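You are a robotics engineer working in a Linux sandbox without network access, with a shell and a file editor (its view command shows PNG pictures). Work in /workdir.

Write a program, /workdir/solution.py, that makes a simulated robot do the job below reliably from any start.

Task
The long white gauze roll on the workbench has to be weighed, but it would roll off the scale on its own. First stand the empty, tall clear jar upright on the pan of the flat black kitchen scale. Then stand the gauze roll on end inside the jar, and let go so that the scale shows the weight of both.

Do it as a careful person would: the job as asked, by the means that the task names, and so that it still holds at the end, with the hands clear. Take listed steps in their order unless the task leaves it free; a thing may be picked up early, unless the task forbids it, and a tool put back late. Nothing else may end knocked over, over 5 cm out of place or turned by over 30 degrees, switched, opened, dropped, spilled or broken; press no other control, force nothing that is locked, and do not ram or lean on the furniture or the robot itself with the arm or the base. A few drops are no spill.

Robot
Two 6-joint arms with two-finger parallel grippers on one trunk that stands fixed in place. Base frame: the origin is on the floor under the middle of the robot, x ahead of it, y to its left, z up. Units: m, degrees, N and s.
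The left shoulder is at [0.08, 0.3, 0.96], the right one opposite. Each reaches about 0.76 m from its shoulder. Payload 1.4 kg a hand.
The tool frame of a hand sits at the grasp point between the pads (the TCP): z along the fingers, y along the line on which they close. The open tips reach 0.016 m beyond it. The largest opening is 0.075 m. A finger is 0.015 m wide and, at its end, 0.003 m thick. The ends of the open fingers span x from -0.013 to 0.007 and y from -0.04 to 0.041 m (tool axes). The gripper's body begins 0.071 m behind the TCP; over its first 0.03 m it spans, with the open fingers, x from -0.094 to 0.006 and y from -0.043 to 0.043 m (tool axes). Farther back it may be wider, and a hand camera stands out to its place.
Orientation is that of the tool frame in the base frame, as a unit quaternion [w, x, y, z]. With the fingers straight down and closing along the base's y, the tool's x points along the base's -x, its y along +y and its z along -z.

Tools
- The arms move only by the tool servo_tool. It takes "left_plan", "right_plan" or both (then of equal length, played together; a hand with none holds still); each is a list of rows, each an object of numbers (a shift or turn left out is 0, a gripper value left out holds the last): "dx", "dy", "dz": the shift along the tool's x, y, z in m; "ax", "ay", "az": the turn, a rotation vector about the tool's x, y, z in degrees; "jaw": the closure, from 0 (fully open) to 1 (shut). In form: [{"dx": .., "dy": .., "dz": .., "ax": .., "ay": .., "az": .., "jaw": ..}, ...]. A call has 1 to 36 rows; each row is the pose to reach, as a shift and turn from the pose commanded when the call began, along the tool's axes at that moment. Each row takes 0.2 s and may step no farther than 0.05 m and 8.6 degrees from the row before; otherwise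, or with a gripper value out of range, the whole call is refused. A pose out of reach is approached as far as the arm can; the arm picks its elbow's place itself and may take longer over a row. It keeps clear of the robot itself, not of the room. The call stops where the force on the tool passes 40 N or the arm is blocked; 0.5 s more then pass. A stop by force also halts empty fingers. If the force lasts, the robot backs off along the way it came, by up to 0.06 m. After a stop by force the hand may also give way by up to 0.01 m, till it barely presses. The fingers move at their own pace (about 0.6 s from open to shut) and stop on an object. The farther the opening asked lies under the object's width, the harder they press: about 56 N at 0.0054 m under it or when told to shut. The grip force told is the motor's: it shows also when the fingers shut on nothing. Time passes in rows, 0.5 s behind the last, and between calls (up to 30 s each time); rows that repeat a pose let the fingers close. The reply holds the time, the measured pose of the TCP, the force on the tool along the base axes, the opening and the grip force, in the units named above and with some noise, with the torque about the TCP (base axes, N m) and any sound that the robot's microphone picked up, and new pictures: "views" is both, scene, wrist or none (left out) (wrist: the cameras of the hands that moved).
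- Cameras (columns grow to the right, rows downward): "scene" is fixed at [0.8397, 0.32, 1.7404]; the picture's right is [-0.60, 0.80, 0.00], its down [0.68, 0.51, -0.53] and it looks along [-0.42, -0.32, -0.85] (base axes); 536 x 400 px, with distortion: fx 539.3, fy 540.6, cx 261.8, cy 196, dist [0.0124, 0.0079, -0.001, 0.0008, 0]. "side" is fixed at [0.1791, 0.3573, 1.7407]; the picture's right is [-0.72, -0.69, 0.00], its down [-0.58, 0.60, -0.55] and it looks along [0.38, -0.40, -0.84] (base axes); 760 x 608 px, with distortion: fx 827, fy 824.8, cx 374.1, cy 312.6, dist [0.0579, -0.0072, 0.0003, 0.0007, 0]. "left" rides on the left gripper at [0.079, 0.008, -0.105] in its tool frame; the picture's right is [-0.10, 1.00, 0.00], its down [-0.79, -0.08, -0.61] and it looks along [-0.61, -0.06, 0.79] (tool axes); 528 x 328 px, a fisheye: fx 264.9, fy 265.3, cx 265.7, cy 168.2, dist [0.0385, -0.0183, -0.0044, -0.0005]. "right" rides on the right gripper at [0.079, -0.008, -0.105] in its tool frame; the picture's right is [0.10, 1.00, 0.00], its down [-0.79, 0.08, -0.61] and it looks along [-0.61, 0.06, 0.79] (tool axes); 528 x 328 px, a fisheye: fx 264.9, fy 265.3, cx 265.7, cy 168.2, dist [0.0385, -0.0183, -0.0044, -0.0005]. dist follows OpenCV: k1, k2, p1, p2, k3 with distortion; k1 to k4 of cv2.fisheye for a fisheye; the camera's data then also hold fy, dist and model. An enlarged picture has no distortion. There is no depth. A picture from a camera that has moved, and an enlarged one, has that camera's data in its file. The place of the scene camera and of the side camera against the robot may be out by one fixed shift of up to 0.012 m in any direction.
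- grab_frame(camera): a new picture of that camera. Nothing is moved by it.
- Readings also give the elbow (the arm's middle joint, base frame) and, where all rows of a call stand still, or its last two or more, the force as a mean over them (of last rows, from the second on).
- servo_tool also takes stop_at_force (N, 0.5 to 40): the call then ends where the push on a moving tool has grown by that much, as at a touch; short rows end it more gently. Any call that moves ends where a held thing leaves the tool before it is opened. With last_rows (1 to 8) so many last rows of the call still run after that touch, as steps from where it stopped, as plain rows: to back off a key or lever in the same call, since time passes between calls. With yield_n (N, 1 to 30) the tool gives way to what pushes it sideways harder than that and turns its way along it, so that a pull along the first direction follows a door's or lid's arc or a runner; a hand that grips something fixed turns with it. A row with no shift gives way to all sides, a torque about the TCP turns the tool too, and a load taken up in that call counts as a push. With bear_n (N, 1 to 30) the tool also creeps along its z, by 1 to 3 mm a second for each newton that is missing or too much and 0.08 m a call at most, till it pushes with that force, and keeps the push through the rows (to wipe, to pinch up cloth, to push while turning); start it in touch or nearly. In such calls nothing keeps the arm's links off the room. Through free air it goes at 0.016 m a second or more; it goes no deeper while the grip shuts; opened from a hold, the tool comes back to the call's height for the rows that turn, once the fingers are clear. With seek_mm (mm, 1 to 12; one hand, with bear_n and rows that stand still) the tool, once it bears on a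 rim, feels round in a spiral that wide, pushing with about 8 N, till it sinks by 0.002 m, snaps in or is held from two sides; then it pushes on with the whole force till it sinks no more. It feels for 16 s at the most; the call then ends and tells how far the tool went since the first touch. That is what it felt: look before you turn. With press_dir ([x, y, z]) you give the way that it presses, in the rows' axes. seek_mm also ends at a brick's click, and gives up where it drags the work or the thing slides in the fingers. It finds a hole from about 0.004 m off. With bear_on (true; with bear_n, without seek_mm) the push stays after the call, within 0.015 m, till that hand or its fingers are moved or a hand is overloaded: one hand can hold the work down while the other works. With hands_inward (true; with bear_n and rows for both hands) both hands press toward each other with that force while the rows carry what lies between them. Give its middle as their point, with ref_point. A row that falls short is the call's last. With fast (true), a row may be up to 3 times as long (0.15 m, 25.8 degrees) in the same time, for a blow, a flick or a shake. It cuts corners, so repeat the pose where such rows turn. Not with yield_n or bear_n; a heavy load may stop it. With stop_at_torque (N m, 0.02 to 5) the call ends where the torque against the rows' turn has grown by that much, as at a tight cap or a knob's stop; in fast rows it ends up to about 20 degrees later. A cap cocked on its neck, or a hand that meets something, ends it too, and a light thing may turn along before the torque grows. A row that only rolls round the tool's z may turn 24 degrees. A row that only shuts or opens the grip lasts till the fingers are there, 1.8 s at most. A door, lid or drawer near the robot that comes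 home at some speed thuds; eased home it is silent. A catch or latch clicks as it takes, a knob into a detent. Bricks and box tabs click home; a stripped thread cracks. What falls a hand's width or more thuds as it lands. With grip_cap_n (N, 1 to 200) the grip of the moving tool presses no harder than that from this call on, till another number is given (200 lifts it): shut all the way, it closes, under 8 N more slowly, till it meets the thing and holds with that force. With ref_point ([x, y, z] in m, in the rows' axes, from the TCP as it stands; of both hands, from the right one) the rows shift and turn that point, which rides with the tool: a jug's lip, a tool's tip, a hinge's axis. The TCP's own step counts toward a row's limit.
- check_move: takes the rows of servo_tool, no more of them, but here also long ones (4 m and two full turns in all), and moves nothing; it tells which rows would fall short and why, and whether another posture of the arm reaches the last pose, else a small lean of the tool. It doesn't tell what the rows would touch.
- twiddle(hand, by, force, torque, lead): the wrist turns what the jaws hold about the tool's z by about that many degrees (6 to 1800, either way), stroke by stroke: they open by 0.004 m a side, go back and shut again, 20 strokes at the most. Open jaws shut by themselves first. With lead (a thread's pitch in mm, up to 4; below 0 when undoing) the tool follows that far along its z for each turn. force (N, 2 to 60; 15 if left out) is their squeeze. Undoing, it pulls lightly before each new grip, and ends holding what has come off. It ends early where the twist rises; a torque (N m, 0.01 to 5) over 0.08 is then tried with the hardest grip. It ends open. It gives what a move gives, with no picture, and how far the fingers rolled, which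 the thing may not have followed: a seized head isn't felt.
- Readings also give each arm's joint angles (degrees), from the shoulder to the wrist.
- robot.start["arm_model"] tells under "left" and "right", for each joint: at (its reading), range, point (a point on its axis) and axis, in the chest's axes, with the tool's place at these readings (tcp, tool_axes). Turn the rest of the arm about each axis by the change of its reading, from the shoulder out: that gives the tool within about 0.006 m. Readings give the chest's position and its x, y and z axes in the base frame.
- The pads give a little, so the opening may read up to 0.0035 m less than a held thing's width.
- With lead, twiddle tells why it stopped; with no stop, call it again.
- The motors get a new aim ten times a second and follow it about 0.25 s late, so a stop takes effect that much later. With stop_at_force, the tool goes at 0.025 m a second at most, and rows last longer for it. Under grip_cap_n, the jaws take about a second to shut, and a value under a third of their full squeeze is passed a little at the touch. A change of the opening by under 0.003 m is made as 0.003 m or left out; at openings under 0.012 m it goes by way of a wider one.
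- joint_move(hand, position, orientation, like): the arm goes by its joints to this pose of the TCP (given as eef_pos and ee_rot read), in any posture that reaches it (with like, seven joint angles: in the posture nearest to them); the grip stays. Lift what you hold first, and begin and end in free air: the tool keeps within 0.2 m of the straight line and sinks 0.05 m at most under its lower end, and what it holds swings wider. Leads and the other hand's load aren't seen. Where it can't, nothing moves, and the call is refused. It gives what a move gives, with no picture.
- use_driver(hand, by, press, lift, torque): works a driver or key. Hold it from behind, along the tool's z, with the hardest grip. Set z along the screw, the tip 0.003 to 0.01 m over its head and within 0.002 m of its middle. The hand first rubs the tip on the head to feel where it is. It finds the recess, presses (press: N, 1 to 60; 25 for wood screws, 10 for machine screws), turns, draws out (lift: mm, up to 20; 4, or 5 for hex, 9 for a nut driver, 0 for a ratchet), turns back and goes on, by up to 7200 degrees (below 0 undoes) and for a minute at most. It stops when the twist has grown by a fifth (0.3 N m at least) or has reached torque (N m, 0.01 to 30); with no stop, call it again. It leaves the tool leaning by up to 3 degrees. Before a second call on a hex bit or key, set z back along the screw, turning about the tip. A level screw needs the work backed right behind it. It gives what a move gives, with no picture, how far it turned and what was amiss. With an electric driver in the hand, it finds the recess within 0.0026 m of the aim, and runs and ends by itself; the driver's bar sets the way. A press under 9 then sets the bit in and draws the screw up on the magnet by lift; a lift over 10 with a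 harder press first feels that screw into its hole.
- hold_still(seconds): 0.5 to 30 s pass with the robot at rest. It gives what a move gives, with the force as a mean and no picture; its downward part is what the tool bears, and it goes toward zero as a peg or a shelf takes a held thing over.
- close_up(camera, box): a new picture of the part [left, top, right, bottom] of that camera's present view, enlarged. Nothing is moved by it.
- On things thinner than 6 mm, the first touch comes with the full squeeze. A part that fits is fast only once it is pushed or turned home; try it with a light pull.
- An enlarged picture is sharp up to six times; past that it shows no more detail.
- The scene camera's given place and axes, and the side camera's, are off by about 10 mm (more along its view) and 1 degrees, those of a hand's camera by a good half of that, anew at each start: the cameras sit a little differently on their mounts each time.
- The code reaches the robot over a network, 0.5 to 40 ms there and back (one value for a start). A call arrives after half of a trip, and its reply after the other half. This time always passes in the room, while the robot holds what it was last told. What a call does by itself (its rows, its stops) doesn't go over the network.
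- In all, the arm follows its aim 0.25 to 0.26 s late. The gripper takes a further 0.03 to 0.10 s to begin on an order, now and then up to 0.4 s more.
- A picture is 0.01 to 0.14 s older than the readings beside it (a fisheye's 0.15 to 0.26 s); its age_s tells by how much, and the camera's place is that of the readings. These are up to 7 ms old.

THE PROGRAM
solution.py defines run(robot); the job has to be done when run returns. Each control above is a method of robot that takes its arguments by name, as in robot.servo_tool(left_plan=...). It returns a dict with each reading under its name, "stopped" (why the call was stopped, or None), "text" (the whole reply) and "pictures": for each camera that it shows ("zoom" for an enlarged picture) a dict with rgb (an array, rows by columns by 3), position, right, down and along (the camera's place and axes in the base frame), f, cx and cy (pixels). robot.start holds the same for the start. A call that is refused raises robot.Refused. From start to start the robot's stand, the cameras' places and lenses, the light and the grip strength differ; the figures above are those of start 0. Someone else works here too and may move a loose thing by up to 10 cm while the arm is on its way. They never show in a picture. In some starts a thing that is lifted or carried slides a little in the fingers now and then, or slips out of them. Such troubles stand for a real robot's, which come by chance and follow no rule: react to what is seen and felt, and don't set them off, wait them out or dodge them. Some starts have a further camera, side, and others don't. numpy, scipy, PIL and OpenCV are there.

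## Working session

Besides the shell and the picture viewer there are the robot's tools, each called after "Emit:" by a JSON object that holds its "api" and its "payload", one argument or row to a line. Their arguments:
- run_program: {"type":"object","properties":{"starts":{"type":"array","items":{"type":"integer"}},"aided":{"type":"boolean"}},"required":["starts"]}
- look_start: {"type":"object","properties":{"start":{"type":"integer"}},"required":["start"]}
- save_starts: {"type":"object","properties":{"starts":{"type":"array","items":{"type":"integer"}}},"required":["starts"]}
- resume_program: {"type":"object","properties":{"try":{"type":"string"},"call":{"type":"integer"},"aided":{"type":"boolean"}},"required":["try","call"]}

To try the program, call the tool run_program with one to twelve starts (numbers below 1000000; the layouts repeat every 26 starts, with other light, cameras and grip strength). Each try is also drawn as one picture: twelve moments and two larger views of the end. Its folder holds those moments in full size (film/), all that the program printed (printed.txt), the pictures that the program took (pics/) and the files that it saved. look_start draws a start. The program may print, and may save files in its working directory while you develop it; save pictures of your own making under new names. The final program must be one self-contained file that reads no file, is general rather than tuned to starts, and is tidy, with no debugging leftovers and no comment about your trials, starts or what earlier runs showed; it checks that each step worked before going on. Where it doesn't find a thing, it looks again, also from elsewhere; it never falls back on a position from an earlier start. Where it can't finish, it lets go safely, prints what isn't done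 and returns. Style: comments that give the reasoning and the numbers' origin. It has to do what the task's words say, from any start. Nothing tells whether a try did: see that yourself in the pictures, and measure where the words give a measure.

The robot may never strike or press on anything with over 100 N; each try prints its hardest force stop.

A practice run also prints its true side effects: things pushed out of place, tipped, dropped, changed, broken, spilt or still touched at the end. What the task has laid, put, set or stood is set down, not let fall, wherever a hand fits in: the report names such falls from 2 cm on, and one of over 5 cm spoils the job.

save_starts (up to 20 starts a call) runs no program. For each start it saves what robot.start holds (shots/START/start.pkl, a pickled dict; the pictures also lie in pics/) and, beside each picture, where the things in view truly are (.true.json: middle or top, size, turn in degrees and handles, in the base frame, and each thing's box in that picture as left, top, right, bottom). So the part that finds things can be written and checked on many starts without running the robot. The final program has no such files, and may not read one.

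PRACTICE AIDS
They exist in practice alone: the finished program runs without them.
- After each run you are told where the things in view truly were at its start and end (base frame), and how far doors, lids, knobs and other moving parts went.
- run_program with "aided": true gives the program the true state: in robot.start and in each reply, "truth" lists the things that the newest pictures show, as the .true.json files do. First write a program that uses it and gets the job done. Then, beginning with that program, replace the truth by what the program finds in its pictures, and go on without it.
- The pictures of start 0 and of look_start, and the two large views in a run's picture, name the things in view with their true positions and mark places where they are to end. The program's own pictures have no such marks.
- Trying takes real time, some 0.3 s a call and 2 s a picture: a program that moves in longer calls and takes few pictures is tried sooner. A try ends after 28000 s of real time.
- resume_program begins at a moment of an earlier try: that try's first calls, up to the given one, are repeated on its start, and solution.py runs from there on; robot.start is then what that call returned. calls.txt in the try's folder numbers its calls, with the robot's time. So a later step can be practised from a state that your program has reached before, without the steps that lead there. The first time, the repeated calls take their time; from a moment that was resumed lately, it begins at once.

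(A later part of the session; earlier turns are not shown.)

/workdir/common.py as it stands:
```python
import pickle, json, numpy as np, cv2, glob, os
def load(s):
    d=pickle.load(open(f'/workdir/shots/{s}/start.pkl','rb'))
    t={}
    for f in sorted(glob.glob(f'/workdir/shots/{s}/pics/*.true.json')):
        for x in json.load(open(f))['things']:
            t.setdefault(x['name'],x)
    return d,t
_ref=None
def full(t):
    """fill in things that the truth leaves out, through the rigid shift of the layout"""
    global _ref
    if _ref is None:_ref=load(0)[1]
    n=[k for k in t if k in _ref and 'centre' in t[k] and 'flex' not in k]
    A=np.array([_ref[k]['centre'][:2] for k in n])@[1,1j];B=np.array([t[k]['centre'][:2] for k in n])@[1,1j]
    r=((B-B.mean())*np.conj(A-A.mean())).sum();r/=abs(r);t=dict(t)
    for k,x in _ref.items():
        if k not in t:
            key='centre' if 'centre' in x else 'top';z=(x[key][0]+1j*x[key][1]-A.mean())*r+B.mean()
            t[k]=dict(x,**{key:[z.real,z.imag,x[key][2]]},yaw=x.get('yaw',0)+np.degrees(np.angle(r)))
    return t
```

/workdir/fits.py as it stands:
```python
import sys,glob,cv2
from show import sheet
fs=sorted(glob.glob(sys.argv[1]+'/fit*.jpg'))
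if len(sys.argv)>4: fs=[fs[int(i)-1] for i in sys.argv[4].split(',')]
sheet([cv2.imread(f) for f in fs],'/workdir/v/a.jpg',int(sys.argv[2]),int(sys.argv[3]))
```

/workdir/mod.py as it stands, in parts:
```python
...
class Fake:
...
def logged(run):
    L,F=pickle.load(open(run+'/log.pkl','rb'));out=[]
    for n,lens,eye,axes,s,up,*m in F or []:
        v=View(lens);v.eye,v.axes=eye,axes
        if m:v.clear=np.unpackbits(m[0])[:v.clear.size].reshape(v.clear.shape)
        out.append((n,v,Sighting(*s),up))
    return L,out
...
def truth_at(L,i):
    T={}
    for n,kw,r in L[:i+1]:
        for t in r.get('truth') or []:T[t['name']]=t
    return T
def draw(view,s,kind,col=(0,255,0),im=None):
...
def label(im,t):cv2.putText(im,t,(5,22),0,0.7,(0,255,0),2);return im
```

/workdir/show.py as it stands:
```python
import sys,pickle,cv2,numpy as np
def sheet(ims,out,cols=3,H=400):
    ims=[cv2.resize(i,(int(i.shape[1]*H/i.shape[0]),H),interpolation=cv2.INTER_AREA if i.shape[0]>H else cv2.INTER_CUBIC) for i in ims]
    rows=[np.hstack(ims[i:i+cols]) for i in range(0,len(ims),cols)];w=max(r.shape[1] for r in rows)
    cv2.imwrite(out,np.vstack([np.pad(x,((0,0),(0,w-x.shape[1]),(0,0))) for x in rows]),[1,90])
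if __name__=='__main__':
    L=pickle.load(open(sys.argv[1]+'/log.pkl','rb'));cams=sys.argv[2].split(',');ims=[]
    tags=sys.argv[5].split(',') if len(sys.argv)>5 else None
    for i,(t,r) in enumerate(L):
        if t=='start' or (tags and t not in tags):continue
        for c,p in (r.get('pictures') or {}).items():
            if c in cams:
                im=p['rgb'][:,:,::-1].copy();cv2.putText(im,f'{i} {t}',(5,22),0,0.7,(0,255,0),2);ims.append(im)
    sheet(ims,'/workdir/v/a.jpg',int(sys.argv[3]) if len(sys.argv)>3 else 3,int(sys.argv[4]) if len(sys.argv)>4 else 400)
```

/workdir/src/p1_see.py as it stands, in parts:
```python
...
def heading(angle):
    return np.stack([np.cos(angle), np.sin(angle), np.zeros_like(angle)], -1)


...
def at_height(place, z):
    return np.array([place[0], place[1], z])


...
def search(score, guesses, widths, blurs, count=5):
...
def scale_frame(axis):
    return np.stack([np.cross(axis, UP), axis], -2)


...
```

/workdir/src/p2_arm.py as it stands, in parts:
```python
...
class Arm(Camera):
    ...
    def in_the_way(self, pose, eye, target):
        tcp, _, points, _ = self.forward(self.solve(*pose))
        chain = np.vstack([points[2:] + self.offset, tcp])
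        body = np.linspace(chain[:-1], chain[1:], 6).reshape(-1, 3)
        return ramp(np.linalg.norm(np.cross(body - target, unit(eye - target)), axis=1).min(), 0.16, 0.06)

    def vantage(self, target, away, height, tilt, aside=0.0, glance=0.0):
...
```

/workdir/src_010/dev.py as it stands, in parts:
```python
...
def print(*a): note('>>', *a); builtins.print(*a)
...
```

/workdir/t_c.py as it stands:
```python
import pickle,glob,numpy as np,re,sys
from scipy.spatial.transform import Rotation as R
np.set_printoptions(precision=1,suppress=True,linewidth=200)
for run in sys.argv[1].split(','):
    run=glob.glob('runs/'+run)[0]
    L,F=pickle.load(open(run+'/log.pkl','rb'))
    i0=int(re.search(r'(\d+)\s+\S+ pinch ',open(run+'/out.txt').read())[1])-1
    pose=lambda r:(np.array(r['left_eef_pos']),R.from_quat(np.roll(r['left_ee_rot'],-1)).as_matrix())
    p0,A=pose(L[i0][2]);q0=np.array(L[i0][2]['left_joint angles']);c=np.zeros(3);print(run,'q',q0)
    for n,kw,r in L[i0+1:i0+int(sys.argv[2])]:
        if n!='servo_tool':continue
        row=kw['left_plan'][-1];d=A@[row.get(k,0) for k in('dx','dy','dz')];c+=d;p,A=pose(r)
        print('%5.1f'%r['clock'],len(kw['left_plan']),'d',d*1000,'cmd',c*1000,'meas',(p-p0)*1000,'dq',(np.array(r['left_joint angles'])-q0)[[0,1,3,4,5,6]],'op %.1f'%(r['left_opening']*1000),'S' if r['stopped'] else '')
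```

```bash
cd /workdir && grep -v "tub\|scale s\|ways" runs/012_start4/out.txt | sed -n 5,62p | sed 's/roll \[.*foot 81[0-9]//' | cut -c1-140; python3 fits.py runs/012_start4 4 300 3,4,5,6,7,8,9,10
```

```text
  6   5.5 mount right 0.33 [-2.2 -7.4 -2.3 5.9]
  9   7.9 register left 0.29 [1.7 -1.2 -0.47] [-2.9 -20 6.4]
  9   7.9    jar views [0.11 0.17]
 11   7.9    jar views [0.10 0.11]
 11   7.9 jar 0.17 [610 89 994] | 0.11 [612 90 994] [2.7 0.19]
 11   7.9 jar off pan [145 -114] 2.7
 14  13.5 register left 0.28 [0.62 0.36 0.68] [9.9 -3.1 -3.3]
 14  13.5    jar views [0.11]
 15  13.5    jar views [0.17]
 15  13.5 jar 0.11 [606 88 996] | 0.17 [606 88 997] [0.45 -0.21]
 15  13.5 plan 25 57
 17  19.2 settle left [-0.05 0.38 1.1] 1.2
 19  21.2 settle left [-0.71 -0.19 0.00] 0.73
 20  23.1 pinch 5.5
 21  23.1   ## pinched  jar [596 112 906] t 0 foot 820  
 26  27.2   ## lifted  jar [594 115 934] t 1 foot 848  
 42  41.9   ## carried  jar [620 -73 942] t 5 foot 850  [-5.3 7.9 -0.40 3.0 -1.1 3.4 0.60 0.30 -0.10 -3.3 14.1 1.2]
 42  41.9 SLID 12 3.8
 44  43.7 lower 17.3 2.6 True [-2.1 1.3 -2.3]
 45  44.6 lower 2.6 -2.5 True [-2.3 1.2 -2.4]
 46  45.5 lower -2.5 -4.4 True [-6.6 4.2 -2.4]
 47  45.5   ## lowered  jar [612 -67 926] t 2 foot 838  [5.3]
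 52  50.8 register left 0.32 [-0.56 0.27 -1.4] [0.74 4.2 2.0]
 52  50.8    jar views [0.12 0.22]
 54  50.8    jar views [0.08 0.20]
 54  50.8 jar 0.22 [633 -92 1013] | 0.20 [635 -92 1014] [-2.0 -0.35]
 54  50.8 jar off pan [-13.2 -21] 2.0
 57  56.7 register left 0.29 [0.44 -0.64 0.34] [5.0 -5.3 -2.3]
 57  56.7    jar views [0.09]
 58  56.7    jar views [0.08]
 58  56.7 jar 0.09 [632 -90 1017] | 0.08 [625 -86 1014] [-13.6 11.8]
 58  56.7 plan 34 60
 60  62.3 settle left [0.70 2.4 3.6] 4.4
 65  66.4 settle left [1.9 -3.1 6.1] 7.1
 66  68.1 pinch 8.2
 67  68.1   ## pinched  jar [617 -66 927] t 3 foot 838  
 72  72.8   ## lifted  jar [614 -60 949] t 2 foot 862  
 72  72.8 SLID 0 6.9
 74  75.4 lower -12.3 -17.7 False [3.6 -2.8 1.2]
 75  76.7 lower -17.7 -19.5 False [1.9 0.70 0.90]
 76  78.0 lower -19.5 -21 False [2.6 -1.4 3.5]
 77  79.5 lower -21 -22 True [0.70 0.90 -0.50]
 79  82.5 >> Setback: the jar slid in the fingers
 82  84.8 register left 0.35 [-0.01 -0.10 0.80] [-14.8 -0.70 1.2]
 82  84.8    jar views [0.03 0.09]
 84  84.8    jar views [0.03 0.04]
 84  84.8 jar 0.09 [627 -53 987] | 0.04 [615 -53 1008] [-12.7 -4.0]
 87  90.2 register left 0.32 [-0.77 0.60 -2.0] [8.1 8.3 -1.4]
 87  90.2    jar views [0.04 0.08]
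 89  90.2    jar views [0.04 0.05]
 89  90.2 jar 0.08 [729 -163 1003] | 0.05 [706 -183 1000] [-12.1 0.99]
 92  95.8 register left 0.32 [0.45 -1.1 1.9] [-12.7 -7.4 1.4]
 92  95.8    jar views [0.04 0.08]
 94  95.8    jar views [0.02 0.06]
 94  95.8 jar 0.08 [728 -160 998] | 0.06 [727 -181 994] [-2.4 -4.1]
 97 101.2 register left 0.29 [-1.3 1.1 -1.1] [5.2 9.5 -1.9]
 97 101.2    jar views [0.08 0.05]
 99 101.2    jar views [0.09 0.01]
```

View /workdir/runs/012_start4/film.png

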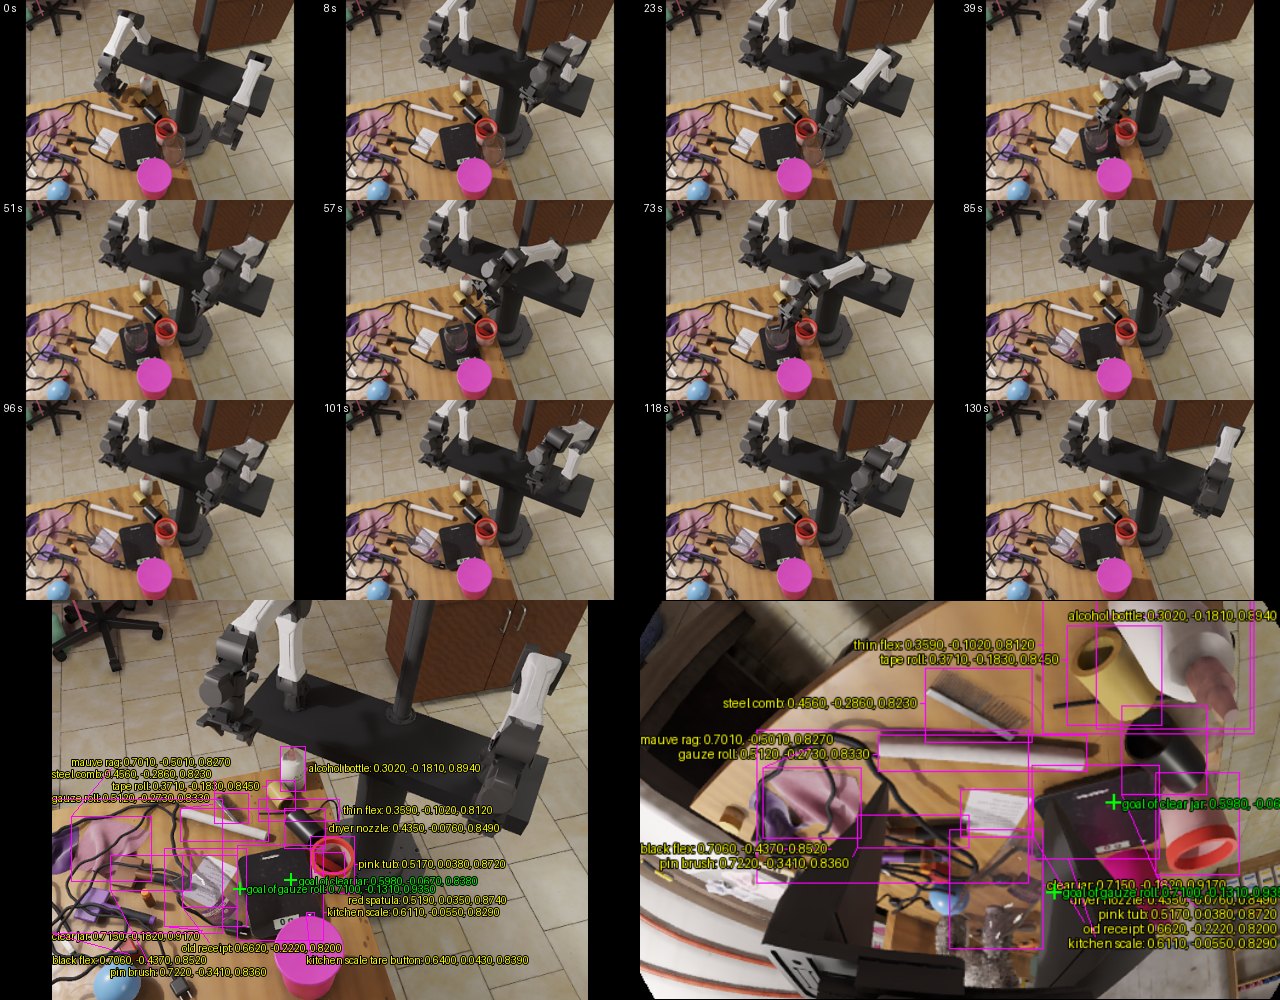

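```bash
cd /workdir && python3 t_c.py 012_start4 23 | cut -c1-150; python3 t_c.py 012_start11 19 | tail -5| cut -c1-150; grep -v "tub\|scale s\|ways\|settle\|lower " runs/012_start34/out.txt | sed -n '5,50p' | sed 's/roll \[.*foot 81[0-9]//' | cut -c1-120; python3 fits.py runs/012_start34 5 300 1,2,3,4,5,6,7,8,9,10
```

```text
runs/012_start4 q [ 17.7  26.8   0.   85.5  12.1 100.7  10.1]
 24.6 5 d [ 3.2  1.9 54.3] cmd [ 3.2  1.9 54.3] meas [ 2.1  2.8 30.6] dq [-0.5  0.  -7.2  7.8 -0.7 -0.6] op 5.3 
 25.5 2 d [-6.4 -4.3 -3.8] cmd [-3.2 -2.4 50.5] meas [-3.2  2.4 31.7] dq [-0.3 -1.1 -6.1  7.8 -0.6 -0.5] op 5.3 
 26.2 1 d [ 7.6 -3.3  0.6] cmd [ 4.5 -5.7 51.1] meas [ 0.8  0.1 38.2] dq [-0.1 -0.8 -7.3  7.7 -0.3 -0.2] op 5.3 
 27.2 2 d [ -4.8   1.1 -12.4] cmd [-0.3 -4.6 38.7] meas [-1.8 -0.4 29.4] dq [ 0.  -0.8 -5.8  7.  -0.3 -0.2] op 5.3 
 28.3 3 d [ 21.5 -10.5  13.4] cmd [ 21.2 -15.1  52.1] meas [ 17.6 -10.   42.6] dq [  0.3   3.3 -13.8   9.4  -0.2  -0.1] op 5.3 
 29.2 2 d [ 10.7 -12.8  -7.5] cmd [ 31.9 -27.9  44.6] meas [ 28.1 -23.3  34.3] dq [  1.4   7.6 -19.2  11.3   0.1   0. ] op 5.3 
 30.1 2 d [  7.6 -15.2   0.9] cmd [ 39.5 -43.   45.5] meas [ 37.  -37.3  37.7] dq [  2.2  11.5 -26.5  14.9  -0.4  -0.3] op 5.3 
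 31.0 2 d [  4.4 -17.1  -2.3] cmd [ 43.9 -60.2  43.2] meas [ 40.5 -55.3  33.6] dq [  3.8  14.5 -30.7  16.4   0.1  -0.1] op 5.3 
 32.0 2 d [  4.1 -18.    1.7] cmd [ 48.  -78.2  44.9] meas [ 47.  -72.5  38.1] dq [  5.   17.9 -36.9  18.3  -0.1  -0.1] op 5.3 
 33.0 2 d [ -1.4 -16.7  -2.7] cmd [ 46.6 -94.9  42.2] meas [ 45.8 -89.8  35.3] dq [  6.4  20.1 -40.4  19.9  -0.5  -0.3] op 5.3 
 33.9 2 d [ -1.6 -14.8   0.1] cmd [  45.1 -109.7   42.3] meas [  43.6 -105.1   35. ] dq [  7.9  22.  -44.   21.8   0.3  -0.1] op 5.3 
 34.8 2 d [ -3.8 -17.7   0.4] cmd [  41.3 -127.4   42.7] meas [  41.5 -121.    34.6] dq [  9.2  24.1 -47.6  23.2  -0.1  -0.1] op 5.3 
 35.7 2 d [ -5.5 -16.6   1.5] cmd [  35.8 -144.    44.1] meas [  34.7 -137.9   31.4] dq [ 10.8  23.9 -46.5  22.1  -0.1   0. ] op 5.3 
 36.8 3 d [ -2.4 -15.4  12.1] cmd [  33.4 -159.4   56.3] meas [  31.  -154.1   48.8] dq [ 12.2  24.9 -51.   23.8  -0.2  -0.2] op 5.3 
 37.7 2 d [ -5.  -14.3 -13.4] cmd [  28.4 -173.7   42.9] meas [  27.7 -169.5   35.9] dq [ 13.6  28.3 -55.2  25.8   0.2  -0.2] op 5.3 
 38.9 2 d [ -7.1 -15.9  -0.5] cmd [  21.3 -189.6   42.3] meas [  22.3 -184.4   27.3] dq [ 14.8  31.4 -59.9  28.5  -0.3  -0.2] op 5.3 
 40.1 2 d [-2.4  2.9 12.7] cmd [  18.9 -186.7   55. ] meas [  19.4 -181.1   35.6] dq [ 14.8  30.7 -60.5  29.8   0.   -0.2] op 4.0 
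 41.0 1 d [ 0.7 -3.  -8.7] cmd [  19.5 -189.6   46.3] meas [  19.6 -182.5   28.6] dq [ 14.9  30.  -57.7  28.    0.1  -0.1] op 4.0 
 41.9 2 d [ 4.1 -3.4  1.5] cmd [  23.6 -193.    47.8] meas [  23.  -186.8   40. ] dq [ 15.1  30.9 -60.7  28.1   0.2  -0.1] op 3.8 
 33.8 2 d [ -5.2 -15.5  -1.8] cmd [  58.7 -153.8   37.9] meas [  56.2 -149.5   30.9] dq [ 15.4  19.5 -34.4  15.2   0.8   0.4] op 5.3 
 34.8 2 d [ -9.7 -12.5   5.3] cmd [  49.  -166.3   43.1] meas [  49.  -162.5   25.2] dq [ 16.9  19.2 -33.   14.6   0.7   0.4] op 5.3 
 35.9 3 d [ -1.2 -16.8  16. ] cmd [  47.7 -183.1   59.1] meas [  44.5 -178.4   36.9] dq [ 18.6  18.5 -33.7  14.5   0.8   0.3] op 5.3 
 36.8 2 d [  2.   -0.4 -15.4] cmd [  49.8 -183.5   43.7] meas [  46.5 -179.4   37.5] dq [ 18.7  19.  -34.5  14.8   0.9   0.3] op 5.3 
 37.8 2 d [ -4.2   2.7 -13.1] cmd [  45.6 -180.8   30.6] meas [  44.3 -178.4   29.6] dq [ 18.6  19.2 -33.6  14.8   0.8   0.3] op 5.3 
  6   5.5 mount right 0.35 [-0.56 3.5 8.0 10.3]
  9   8.0 register left 0.22 [-0.69 4.1 0.49] [6.3 -16.6 -8.4]
  9   8.0    jar views [0.08 0.10]
 11   8.0    jar views [0.06 0.14]
 11   8.0 jar 0.10 [611 115 1000] | 0.14 [608 116 1001] [-1.1 1.6]
 11   8.0 jar off pan [147 -117] 1.9
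 14  13.8 register left 0.29 [-0.60 1.6 1.6] [4.0 -18.1 -9.7]
 14  13.8    jar views [0.11]
 15  13.8    jar views [0.16]
 15  13.8 jar 0.11 [612 106 994] | 0.16 [614 106 993] [-0.28 -0.19]
 15  13.8 plan 31 54
 23  25.7 pinch 9.5
 24  25.7   ## pinched  jar [603 149 907] t 1 foot 820  
 26  28.9 >> Setback: the pinch on the jar's rim is not sound
 29  30.6 register left 0.35 [-2.4 -0.98 0.06] [-1.5 -3.9 1.8]
 29  30.6    jar views [0.17 0.02]
 31  30.6    jar views [0.19 0.03]
 31  30.6 jar 0.17 [619 109 995] | 0.19 [619 109 994] [-0.78 0.46]
 31  30.6 jar off pan [138 -121] 0.91
 34  36.6 register left 0.30 [2.2 0.89 0.05] [2.9 6.2 -1.4]
 34  36.6    jar views [0.15]
 35  36.6    jar views [0.20]
 35  36.6 jar 0.15 [619 108 994] | 0.20 [619 108 995] [-0.39 0.27]
 35  36.6 plan 30 54
 42  47.7 pinch 6.6
 43  47.7   ## pinched  jar [607 147 908] t 2 foot 819  
 48  51.7   ## lifted  jar [609 146 948] t 1 foot 860  
 61  63.0   ## carried  jar [607 -29 935] t 4 foot 845  [8.3 0.15 3.0 -0.45 0.85 -0.45 1.5 -0.15 -2.9 0.15 0.15 0.65]
 69  69.2   ## lowered  jar [604 -27 928] t 5 foot 837  [-0.15]
 74  74.6 register left 0.30 [1.2 0.00 -0.11] [3.6 -0.47 5.3]
 74  74.6    jar views [0.09 0.02]
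 76  74.6    jar views [0.11 0.02]
 76  74.6 jar 0.09 [616 -66 1014] | 0.11 [616 -64 1015] [0.28 0.07]
 76  74.6 jar off pan [22 5.9] 0.29
 77  80.4   ! servo_tool None [left hand out of reach, approached as far as the arm can: row 5 (row 5: the arm can't tak
 79  80.4 register left 0.26 [1.5 1.9 0.53] [-8.5 -0.61 -3.5]
 79  80.4    jar views [0.09]
 80  80.4    jar views [0.10]
 80  80.4 jar 0.09 [621 -69 1014] | 0.10 [626 -70 1012] [1.4 -0.73]
 80  80.4 plan 25 51
 81  84.6   ! servo_tool None [left hand out of reach, approached as far as the arm can: row 2 (row 2: the arm is stretc
 88  92.0 pinch 3.5
 89  92.0   ## pinched  jar [614 -32 927] t 4 foot 837  
 94  95.2   ## lifted  jar [607 -26 927] t 4 foot 837  
107 104.9   ## carried  jar [611 -34 930] t 4 foot 840  [-2.4 4.7 -3.1 -1.8 6.5 -2.4 -2.2 -2.9 -1.7 -2.1 -1.4 1.1]
116 112.4   ## lowered  jar [607 -32 928] t 5 foot 836  [0.68]
```

View /workdir/v/a.jpg

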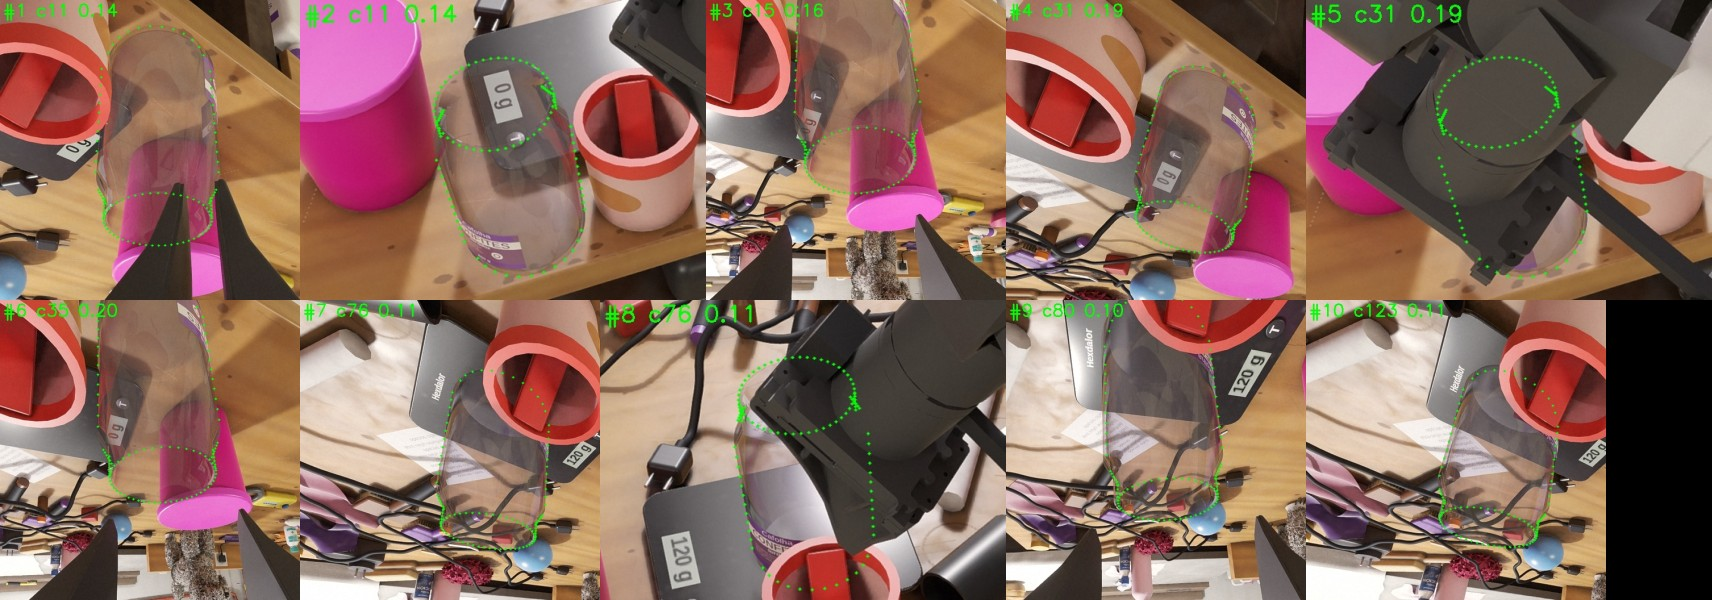

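```bash
cd /workdir && cat > t_p.py <<'E'
import pickle,glob,numpy as np,re,sys
from scipy.spatial.transform import Rotation as R
np.set_printoptions(precision=0,suppress=True,linewidth=200)
for run in sorted(glob.glob('runs/%s_*'%sys.argv[1])):
    try:L,F=pickle.load(open(run+'/log.pkl','rb'))
    except Exception:continue
    T=open(run+'/out.txt').read()
    for m in re.finditer(r'(\d+)\s+\S+ pinch (\d\S+)',T):
        i=int(m[1])-1;r=L[i-1][2];p=np.array(r['left_eef_pos']);A=R.from_quat(np.roll(r['left_ee_rot'],-1)).as_matrix()
        J=[t for l in L[:i] for t in l[2].get('truth') or [] if t['name']=='clear jar'][-1];J2=[t for t in L[i+1][2]['truth'] if t['name']=='clear jar']
        c=np.array(J['centre'])+[0,0,.086];f=np.cross(A[:,1],[0,0,1]);B=np.array([f,A[:,1],[0,0,1]])
        low=re.search(r'lowered +jar \[(.*?)\] t (\d+)',T[m.end():]);pan=np.array(re.search(r'scale pan \[(.*?)\]',T)[1].split(),float)
        print(run[5:].ljust(12),'op',m[2],'tilt %.0f'%np.degrees(np.arccos(-A[2,2])),'tcp-rim(f,l,z)',B@(p-c)*1000,'jar moved',B@(J2[0]['centre']-np.array(J['centre']))*1000 if J2 else '','t',J2[0]['tilt'] if J2 else '','off',(B@(np.array(low[1].split(),float)-pan))[:2] if low else '',low[2] if low else '')
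E
python3 t_p.py '01[012]'
cat > t_w.py <<'E'
from mod import *
from common import *
R={}
for s in range(40):
    d,t=load(s);t=full(t);arm=Arm(Fake(d),'left');eye=np.array(d['pictures']['scene']['position'])
    pan=np.array(t['kitchen scale pan']['top']);rim=at_height(pan,.992);o=[]
    for away in(.15,.25):
      for aside in(-.6,-.3,0,.3):
        pose=arm.vantage(rim,away,1.13,25,aside,.6)
        o.append('%.1f'%arm.in_the_way(pose,eye,rim) if pose else ' - ')
    if max(o)>'0.2':print(s,np.round(eye-pan,2),*o)
E
python3 t_w.py
```

```text
010_start10  op 5.0 tilt 54 tcp-rim(f,l,z) [ 2. 40. -1.] jar moved [ 2. -1.  0.] t 0 off [7. 5.] 1
010_start13  op 3.6 tilt 51 tcp-rim(f,l,z) [-1. 41.  4.] jar moved [0. 1. 1.] t 1 off [9. 5.] 1
010_start34  op 9.1 tilt 59 tcp-rim(f,l,z) [ 2. 39. 11.] jar moved [5. 4. 1.] t 1 off [19.  8.] 2
010_start34  op 7.3 tilt 62 tcp-rim(f,l,z) [-0. 36. 19.] jar moved [2. 1. 2.] t 2 off [19.  8.] 2
010_start34  op 7.0 tilt 66 tcp-rim(f,l,z) [21. 27. 19.] jar moved [11. -5.  2.] t 2 off [1. 8.] 5
010_start4   op 5.7 tilt 56 tcp-rim(f,l,z) [ 4. 41. -4.] jar moved [3. 1. 0.] t 0 off [11. -7.] 1
010_start4   op 4.8 tilt 59 tcp-rim(f,l,z) [ 4. 40. -3.] jar moved [-0. -1.  0.] t 0 off [11. -8.] 1
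010_start5   op 1.8 tilt 46 tcp-rim(f,l,z) [-14.  53.   0.] jar moved [-5.  9.  1.] t 1 off [-23.  13.] 4
010_start5   op 5.3 tilt 46 tcp-rim(f,l,z) [-14.  58.  -3.] jar moved [-9.  7.  3.] t 4 off [-22.  15.] 4
010_start5   op 0.00 tilt 46 tcp-rim(f,l,z) [-56.   8.  -5.] jar moved [0. 0. 0.] t 0 off [-33.  14.] 3
010_start5   op 4.9 tilt 46 tcp-rim(f,l,z) [-14.  51. -12.] jar moved [-16.   3.   2.] t 2 off [-29.  21.] 3
010_start5   op 4.6 tilt 52 tcp-rim(f,l,z) [-13.  59.  -8.] jar moved [-12.   5.   4.] t 5 off [-32.  20.] 7
010_start5   op 4.6 tilt 45 tcp-rim(f,l,z) [ -7.  56. -11.] jar moved [-6. 10.  0.] t 1 off [-23.  16.] 2
010_start5   op 3.8 tilt 46 tcp-rim(f,l,z) [-8. 58. -8.] jar moved [-6.  8.  2.] t 3 off [-20.  10.] 2
010_start5   op 7.7 tilt 46 tcp-rim(f,l,z) [ -8.  52. -20.] jar moved [-10.   3.   2.] t 4 off [-36.  10.] 3
010_start5   op 9.8 tilt 45 tcp-rim(f,l,z) [ -7.  55. -24.] jar moved [-7. -2.  5.] t 11 off [-20.   7.] 5
010_start5   op 5.3 tilt 46 tcp-rim(f,l,z) [-14.  56.  -4.] jar moved [-10.   7.   2.] t 2 off [-20.   9.] 5
010_start5   op 4.6 tilt 46 tcp-rim(f,l,z) [-16.  58.  -6.] jar moved [-16.  10.   0.] t 0 off [-34.  16.] 4
010_start7   op 5.3 tilt 48 tcp-rim(f,l,z) [ 1. 42. -1.] jar moved [3. 1. 1.] t 1 off [2. 4.] 2
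011_start11  op 5.3 tilt 50 tcp-rim(f,l,z) [ 1. 42. -6.] jar moved [3. 0. 0.] t 1 off  
011_start13  op 3.9 tilt 51 tcp-rim(f,l,z) [-0. 41.  4.] jar moved [0. 2. 1.] t 1 off [-5. 16.] 2
011_start2   op 4.8 tilt 48 tcp-rim(f,l,z) [ 3. 39. -3.] jar moved [ 2. -3.  1.] t 1 off [-3. -1.] 2
011_start5   op 4.2 tilt 46 tcp-rim(f,l,z) [ 4. 42. -8.] jar moved [ 4. -1.  1.] t 1 off [ 5. -2.] 2
012_start11  op 5.3 tilt 48 tcp-rim(f,l,z) [ 1. 46. -4.] jar moved [3. 3. 1.] t 1 off [-2.  6.] 3
012_start20  op 5.3 tilt 53 tcp-rim(f,l,z) [ 2. 36.  7.] jar moved [4. 0. 0.] t 0 off [3. 9.] 2
012_start34  op 9.5 tilt 59 tcp-rim(f,l,z) [ 5. 34. 11.] jar moved [6. 1. 1.] t 1 off [-9.  5.] 5
012_start34  op 6.6 tilt 59 tcp-rim(f,l,z) [-2. 34. 20.] jar moved [ 3. -1.  2.] t 2 off [-9.  5.] 5
012_start34  op 3.5 tilt 59 tcp-rim(f,l,z) [18. 36. 29.] jar moved [18. -4.  3.] t 4 off [-5. -2.] 5
012_start4   op 5.5 tilt 56 tcp-rim(f,l,z) [ 2. 40. -2.] jar moved [0. 0. 0.] t 0 off [14. -3.] 2
012_start4   op 8.2 tilt 78 tcp-rim(f,l,z) [-2. 42. -1.] jar moved [-2.  1.  3.] t 3 off  
2 [0.01 0.52 0.83] 0.9 0.1 0.0 0.2 0.5 0.1 0.0 0.0
6 [-0.07  0.5   0.93] 0.6 0.4 0.0 0.0 0.0 0.0 0.0 0.0
7 [0.11 0.51 0.77] 0.5 0.0 0.0 0.0 0.1 0.0 0.0 0.0
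8 [0.   0.54 0.86] 0.5 0.2 0.0 0.0 0.1 0.0 0.0 0.0
10 [0.1  0.56 0.82] 0.4 0.0 0.0 0.0 0.2 0.0 0.0 0.0
11 [-0.04  0.53  0.84] 1.0 0.4 0.0 0.3 0.8 0.4 0.0 0.0
13 [0.09 0.44 0.86] 0.5 0.0 0.0 0.0 0.0 0.0 0.0 0.0
17 [-0.02  0.54  0.84] 0.7 0.3 0.1 0.0 0.7 0.0 0.0 0.0
28 [0.24 0.44 0.8 ] 0.4 0.0 0.0 0.0 0.0 0.0 0.0 0.0
33 [0.02 0.51 0.8 ] 0.6 0.0 0.0 0.1 0.4 0.0 0.0 0.0
34 [-0.39  0.56  0.8 ] 1.0 1.0 1.0 0.9 1.0 1.0 0.8 0.3
```

```bash
cd /workdir && python3 - <<'E'
from mod import *
from show import sheet
L,F=logged('runs/010_start5');ims=[];last=None
for i,(n,kw,r) in enumerate(L):
    if n=='close_up' and kw['camera']=='scene':
        T=truth_at(L,i);pan=np.array(T['kitchen scale pan']['top']);ax=heading(np.radians(T['kitchen scale pan']['yaw']+90))
        off=np.round(scale_frame(ax)@(np.array(T['clear jar']['centre'])-pan)*1000)
        if abs(off).max()<60 and (last is None or abs(off-last).max()>3):
            last=off;ims.append(label(r['pictures']['zoom']['rgb'][:,:,::-1].copy(),str(off)))
sheet(ims[:8],'v/a.jpg',4,300)
E
```

```text
(no output)
```

View /workdir/v/a.jpg

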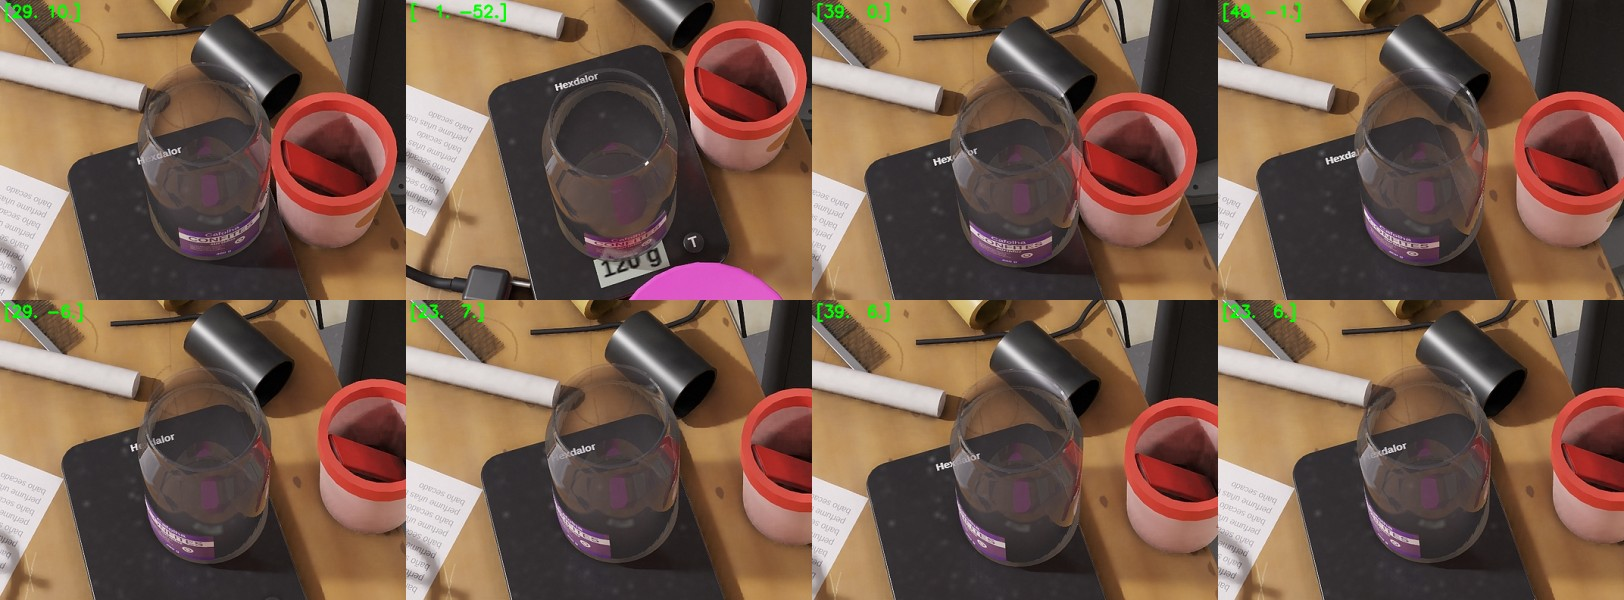

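```bash
cd /workdir && awk '$1>=123 && $1<=156' runs/012_start34/out.txt | grep -v "tub\|scale s\|ways\|views" | sed 's/jar \[.*foot 83[0-9]//' | cut -c1-130; python3 - <<'E'
from mod import *
from show import sheet
L,F=logged('runs/012_start34')
print(np.array(L[0][2]['arm_model']['left']['range']).tolist())
k=[f for f in F if f[3]=='lying'][:3]
sheet([label(draw(v,s,'lying'),'c%d'%n) for n,v,s,kind in k],'v/a.jpg',3,330)
E
```

```text
123 117.8 jar 0.09 [619 -75 1015] | 0.11 [618 -73 1015] [-0.48 1.3]
123 117.8 jar off pan [9.5 11.4] 1.4
123 117.8 roll 0.16 [275 -100 833] [0.70 0.71 -0.00]
126 127.6 roll whole 0.25 [554 -265 831] [-0.22 0.97 -0.05]
126 127.6 grip 45
126 127.6 grip 38
129 133.3 roll near 0.16 [555 -276 828] [-0.25 0.97 -0.00] [-11.3 -0.44 4.3]
131 135.1 roll near 0.12 [555 -279 834] [-0.25 0.97 0.02] [-3.3 0.68 0.62]
133 138.5 lower 21 19.4 True [-13.0 2.6 -1.6]
134 139.4 lower 19.4 21 True [-4.6 0.60 -1.2]
135 140.4 lower 21 20 True [-1.6 1.5 -0.40]
136 141.4 lower 20 20 True [0.00 -0.70 -0.50]
137 142.1 lower 20 20 True [0.20 0.60 0.60]
138 143.2 lower 20 22 True [-6.8 0.70 -0.80]
139 144.2 lower 22 24 True [-6.3 0.50 -1.2]
140 145.2 lower 24 26 True [-1.5 -0.20 -0.60]
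142 148.2 lower 29 23 True [-2.3 -0.10 -1.7]
143 149.0 lower 23 25 True [1.2 -0.10 0.80]
144 149.9 lower 25 25 True [-3.6 0.60 -0.20]
145 150.6 lower 25 25 True [-4.6 1.4 -0.70]
146 151.6 lower 25 25 True [-6.4 0.90 -1.3]
147 152.7 lower 25 26 True [-5.2 1.4 -0.50]
148 153.8 lower 26 28 True [4.2 -0.50 0.60]
149 154.7 lower 28 28 True [-1.3 0.30 -0.40]
150 156.4 roll grip 0.00 [-0.87 -1.3 33]
151 156.4   ## gripped   roll [543 -241 833] t 9 foot 818 
154 163.0 >> Setback: the fingers missed the roll
[[-148.0, 173.0], [-88.0, 118.0], [0.0, 0.0], [2.0, 175.0], [-88.0, 88.0], [2.0, 178.0], [-118.0, 118.0]]
```

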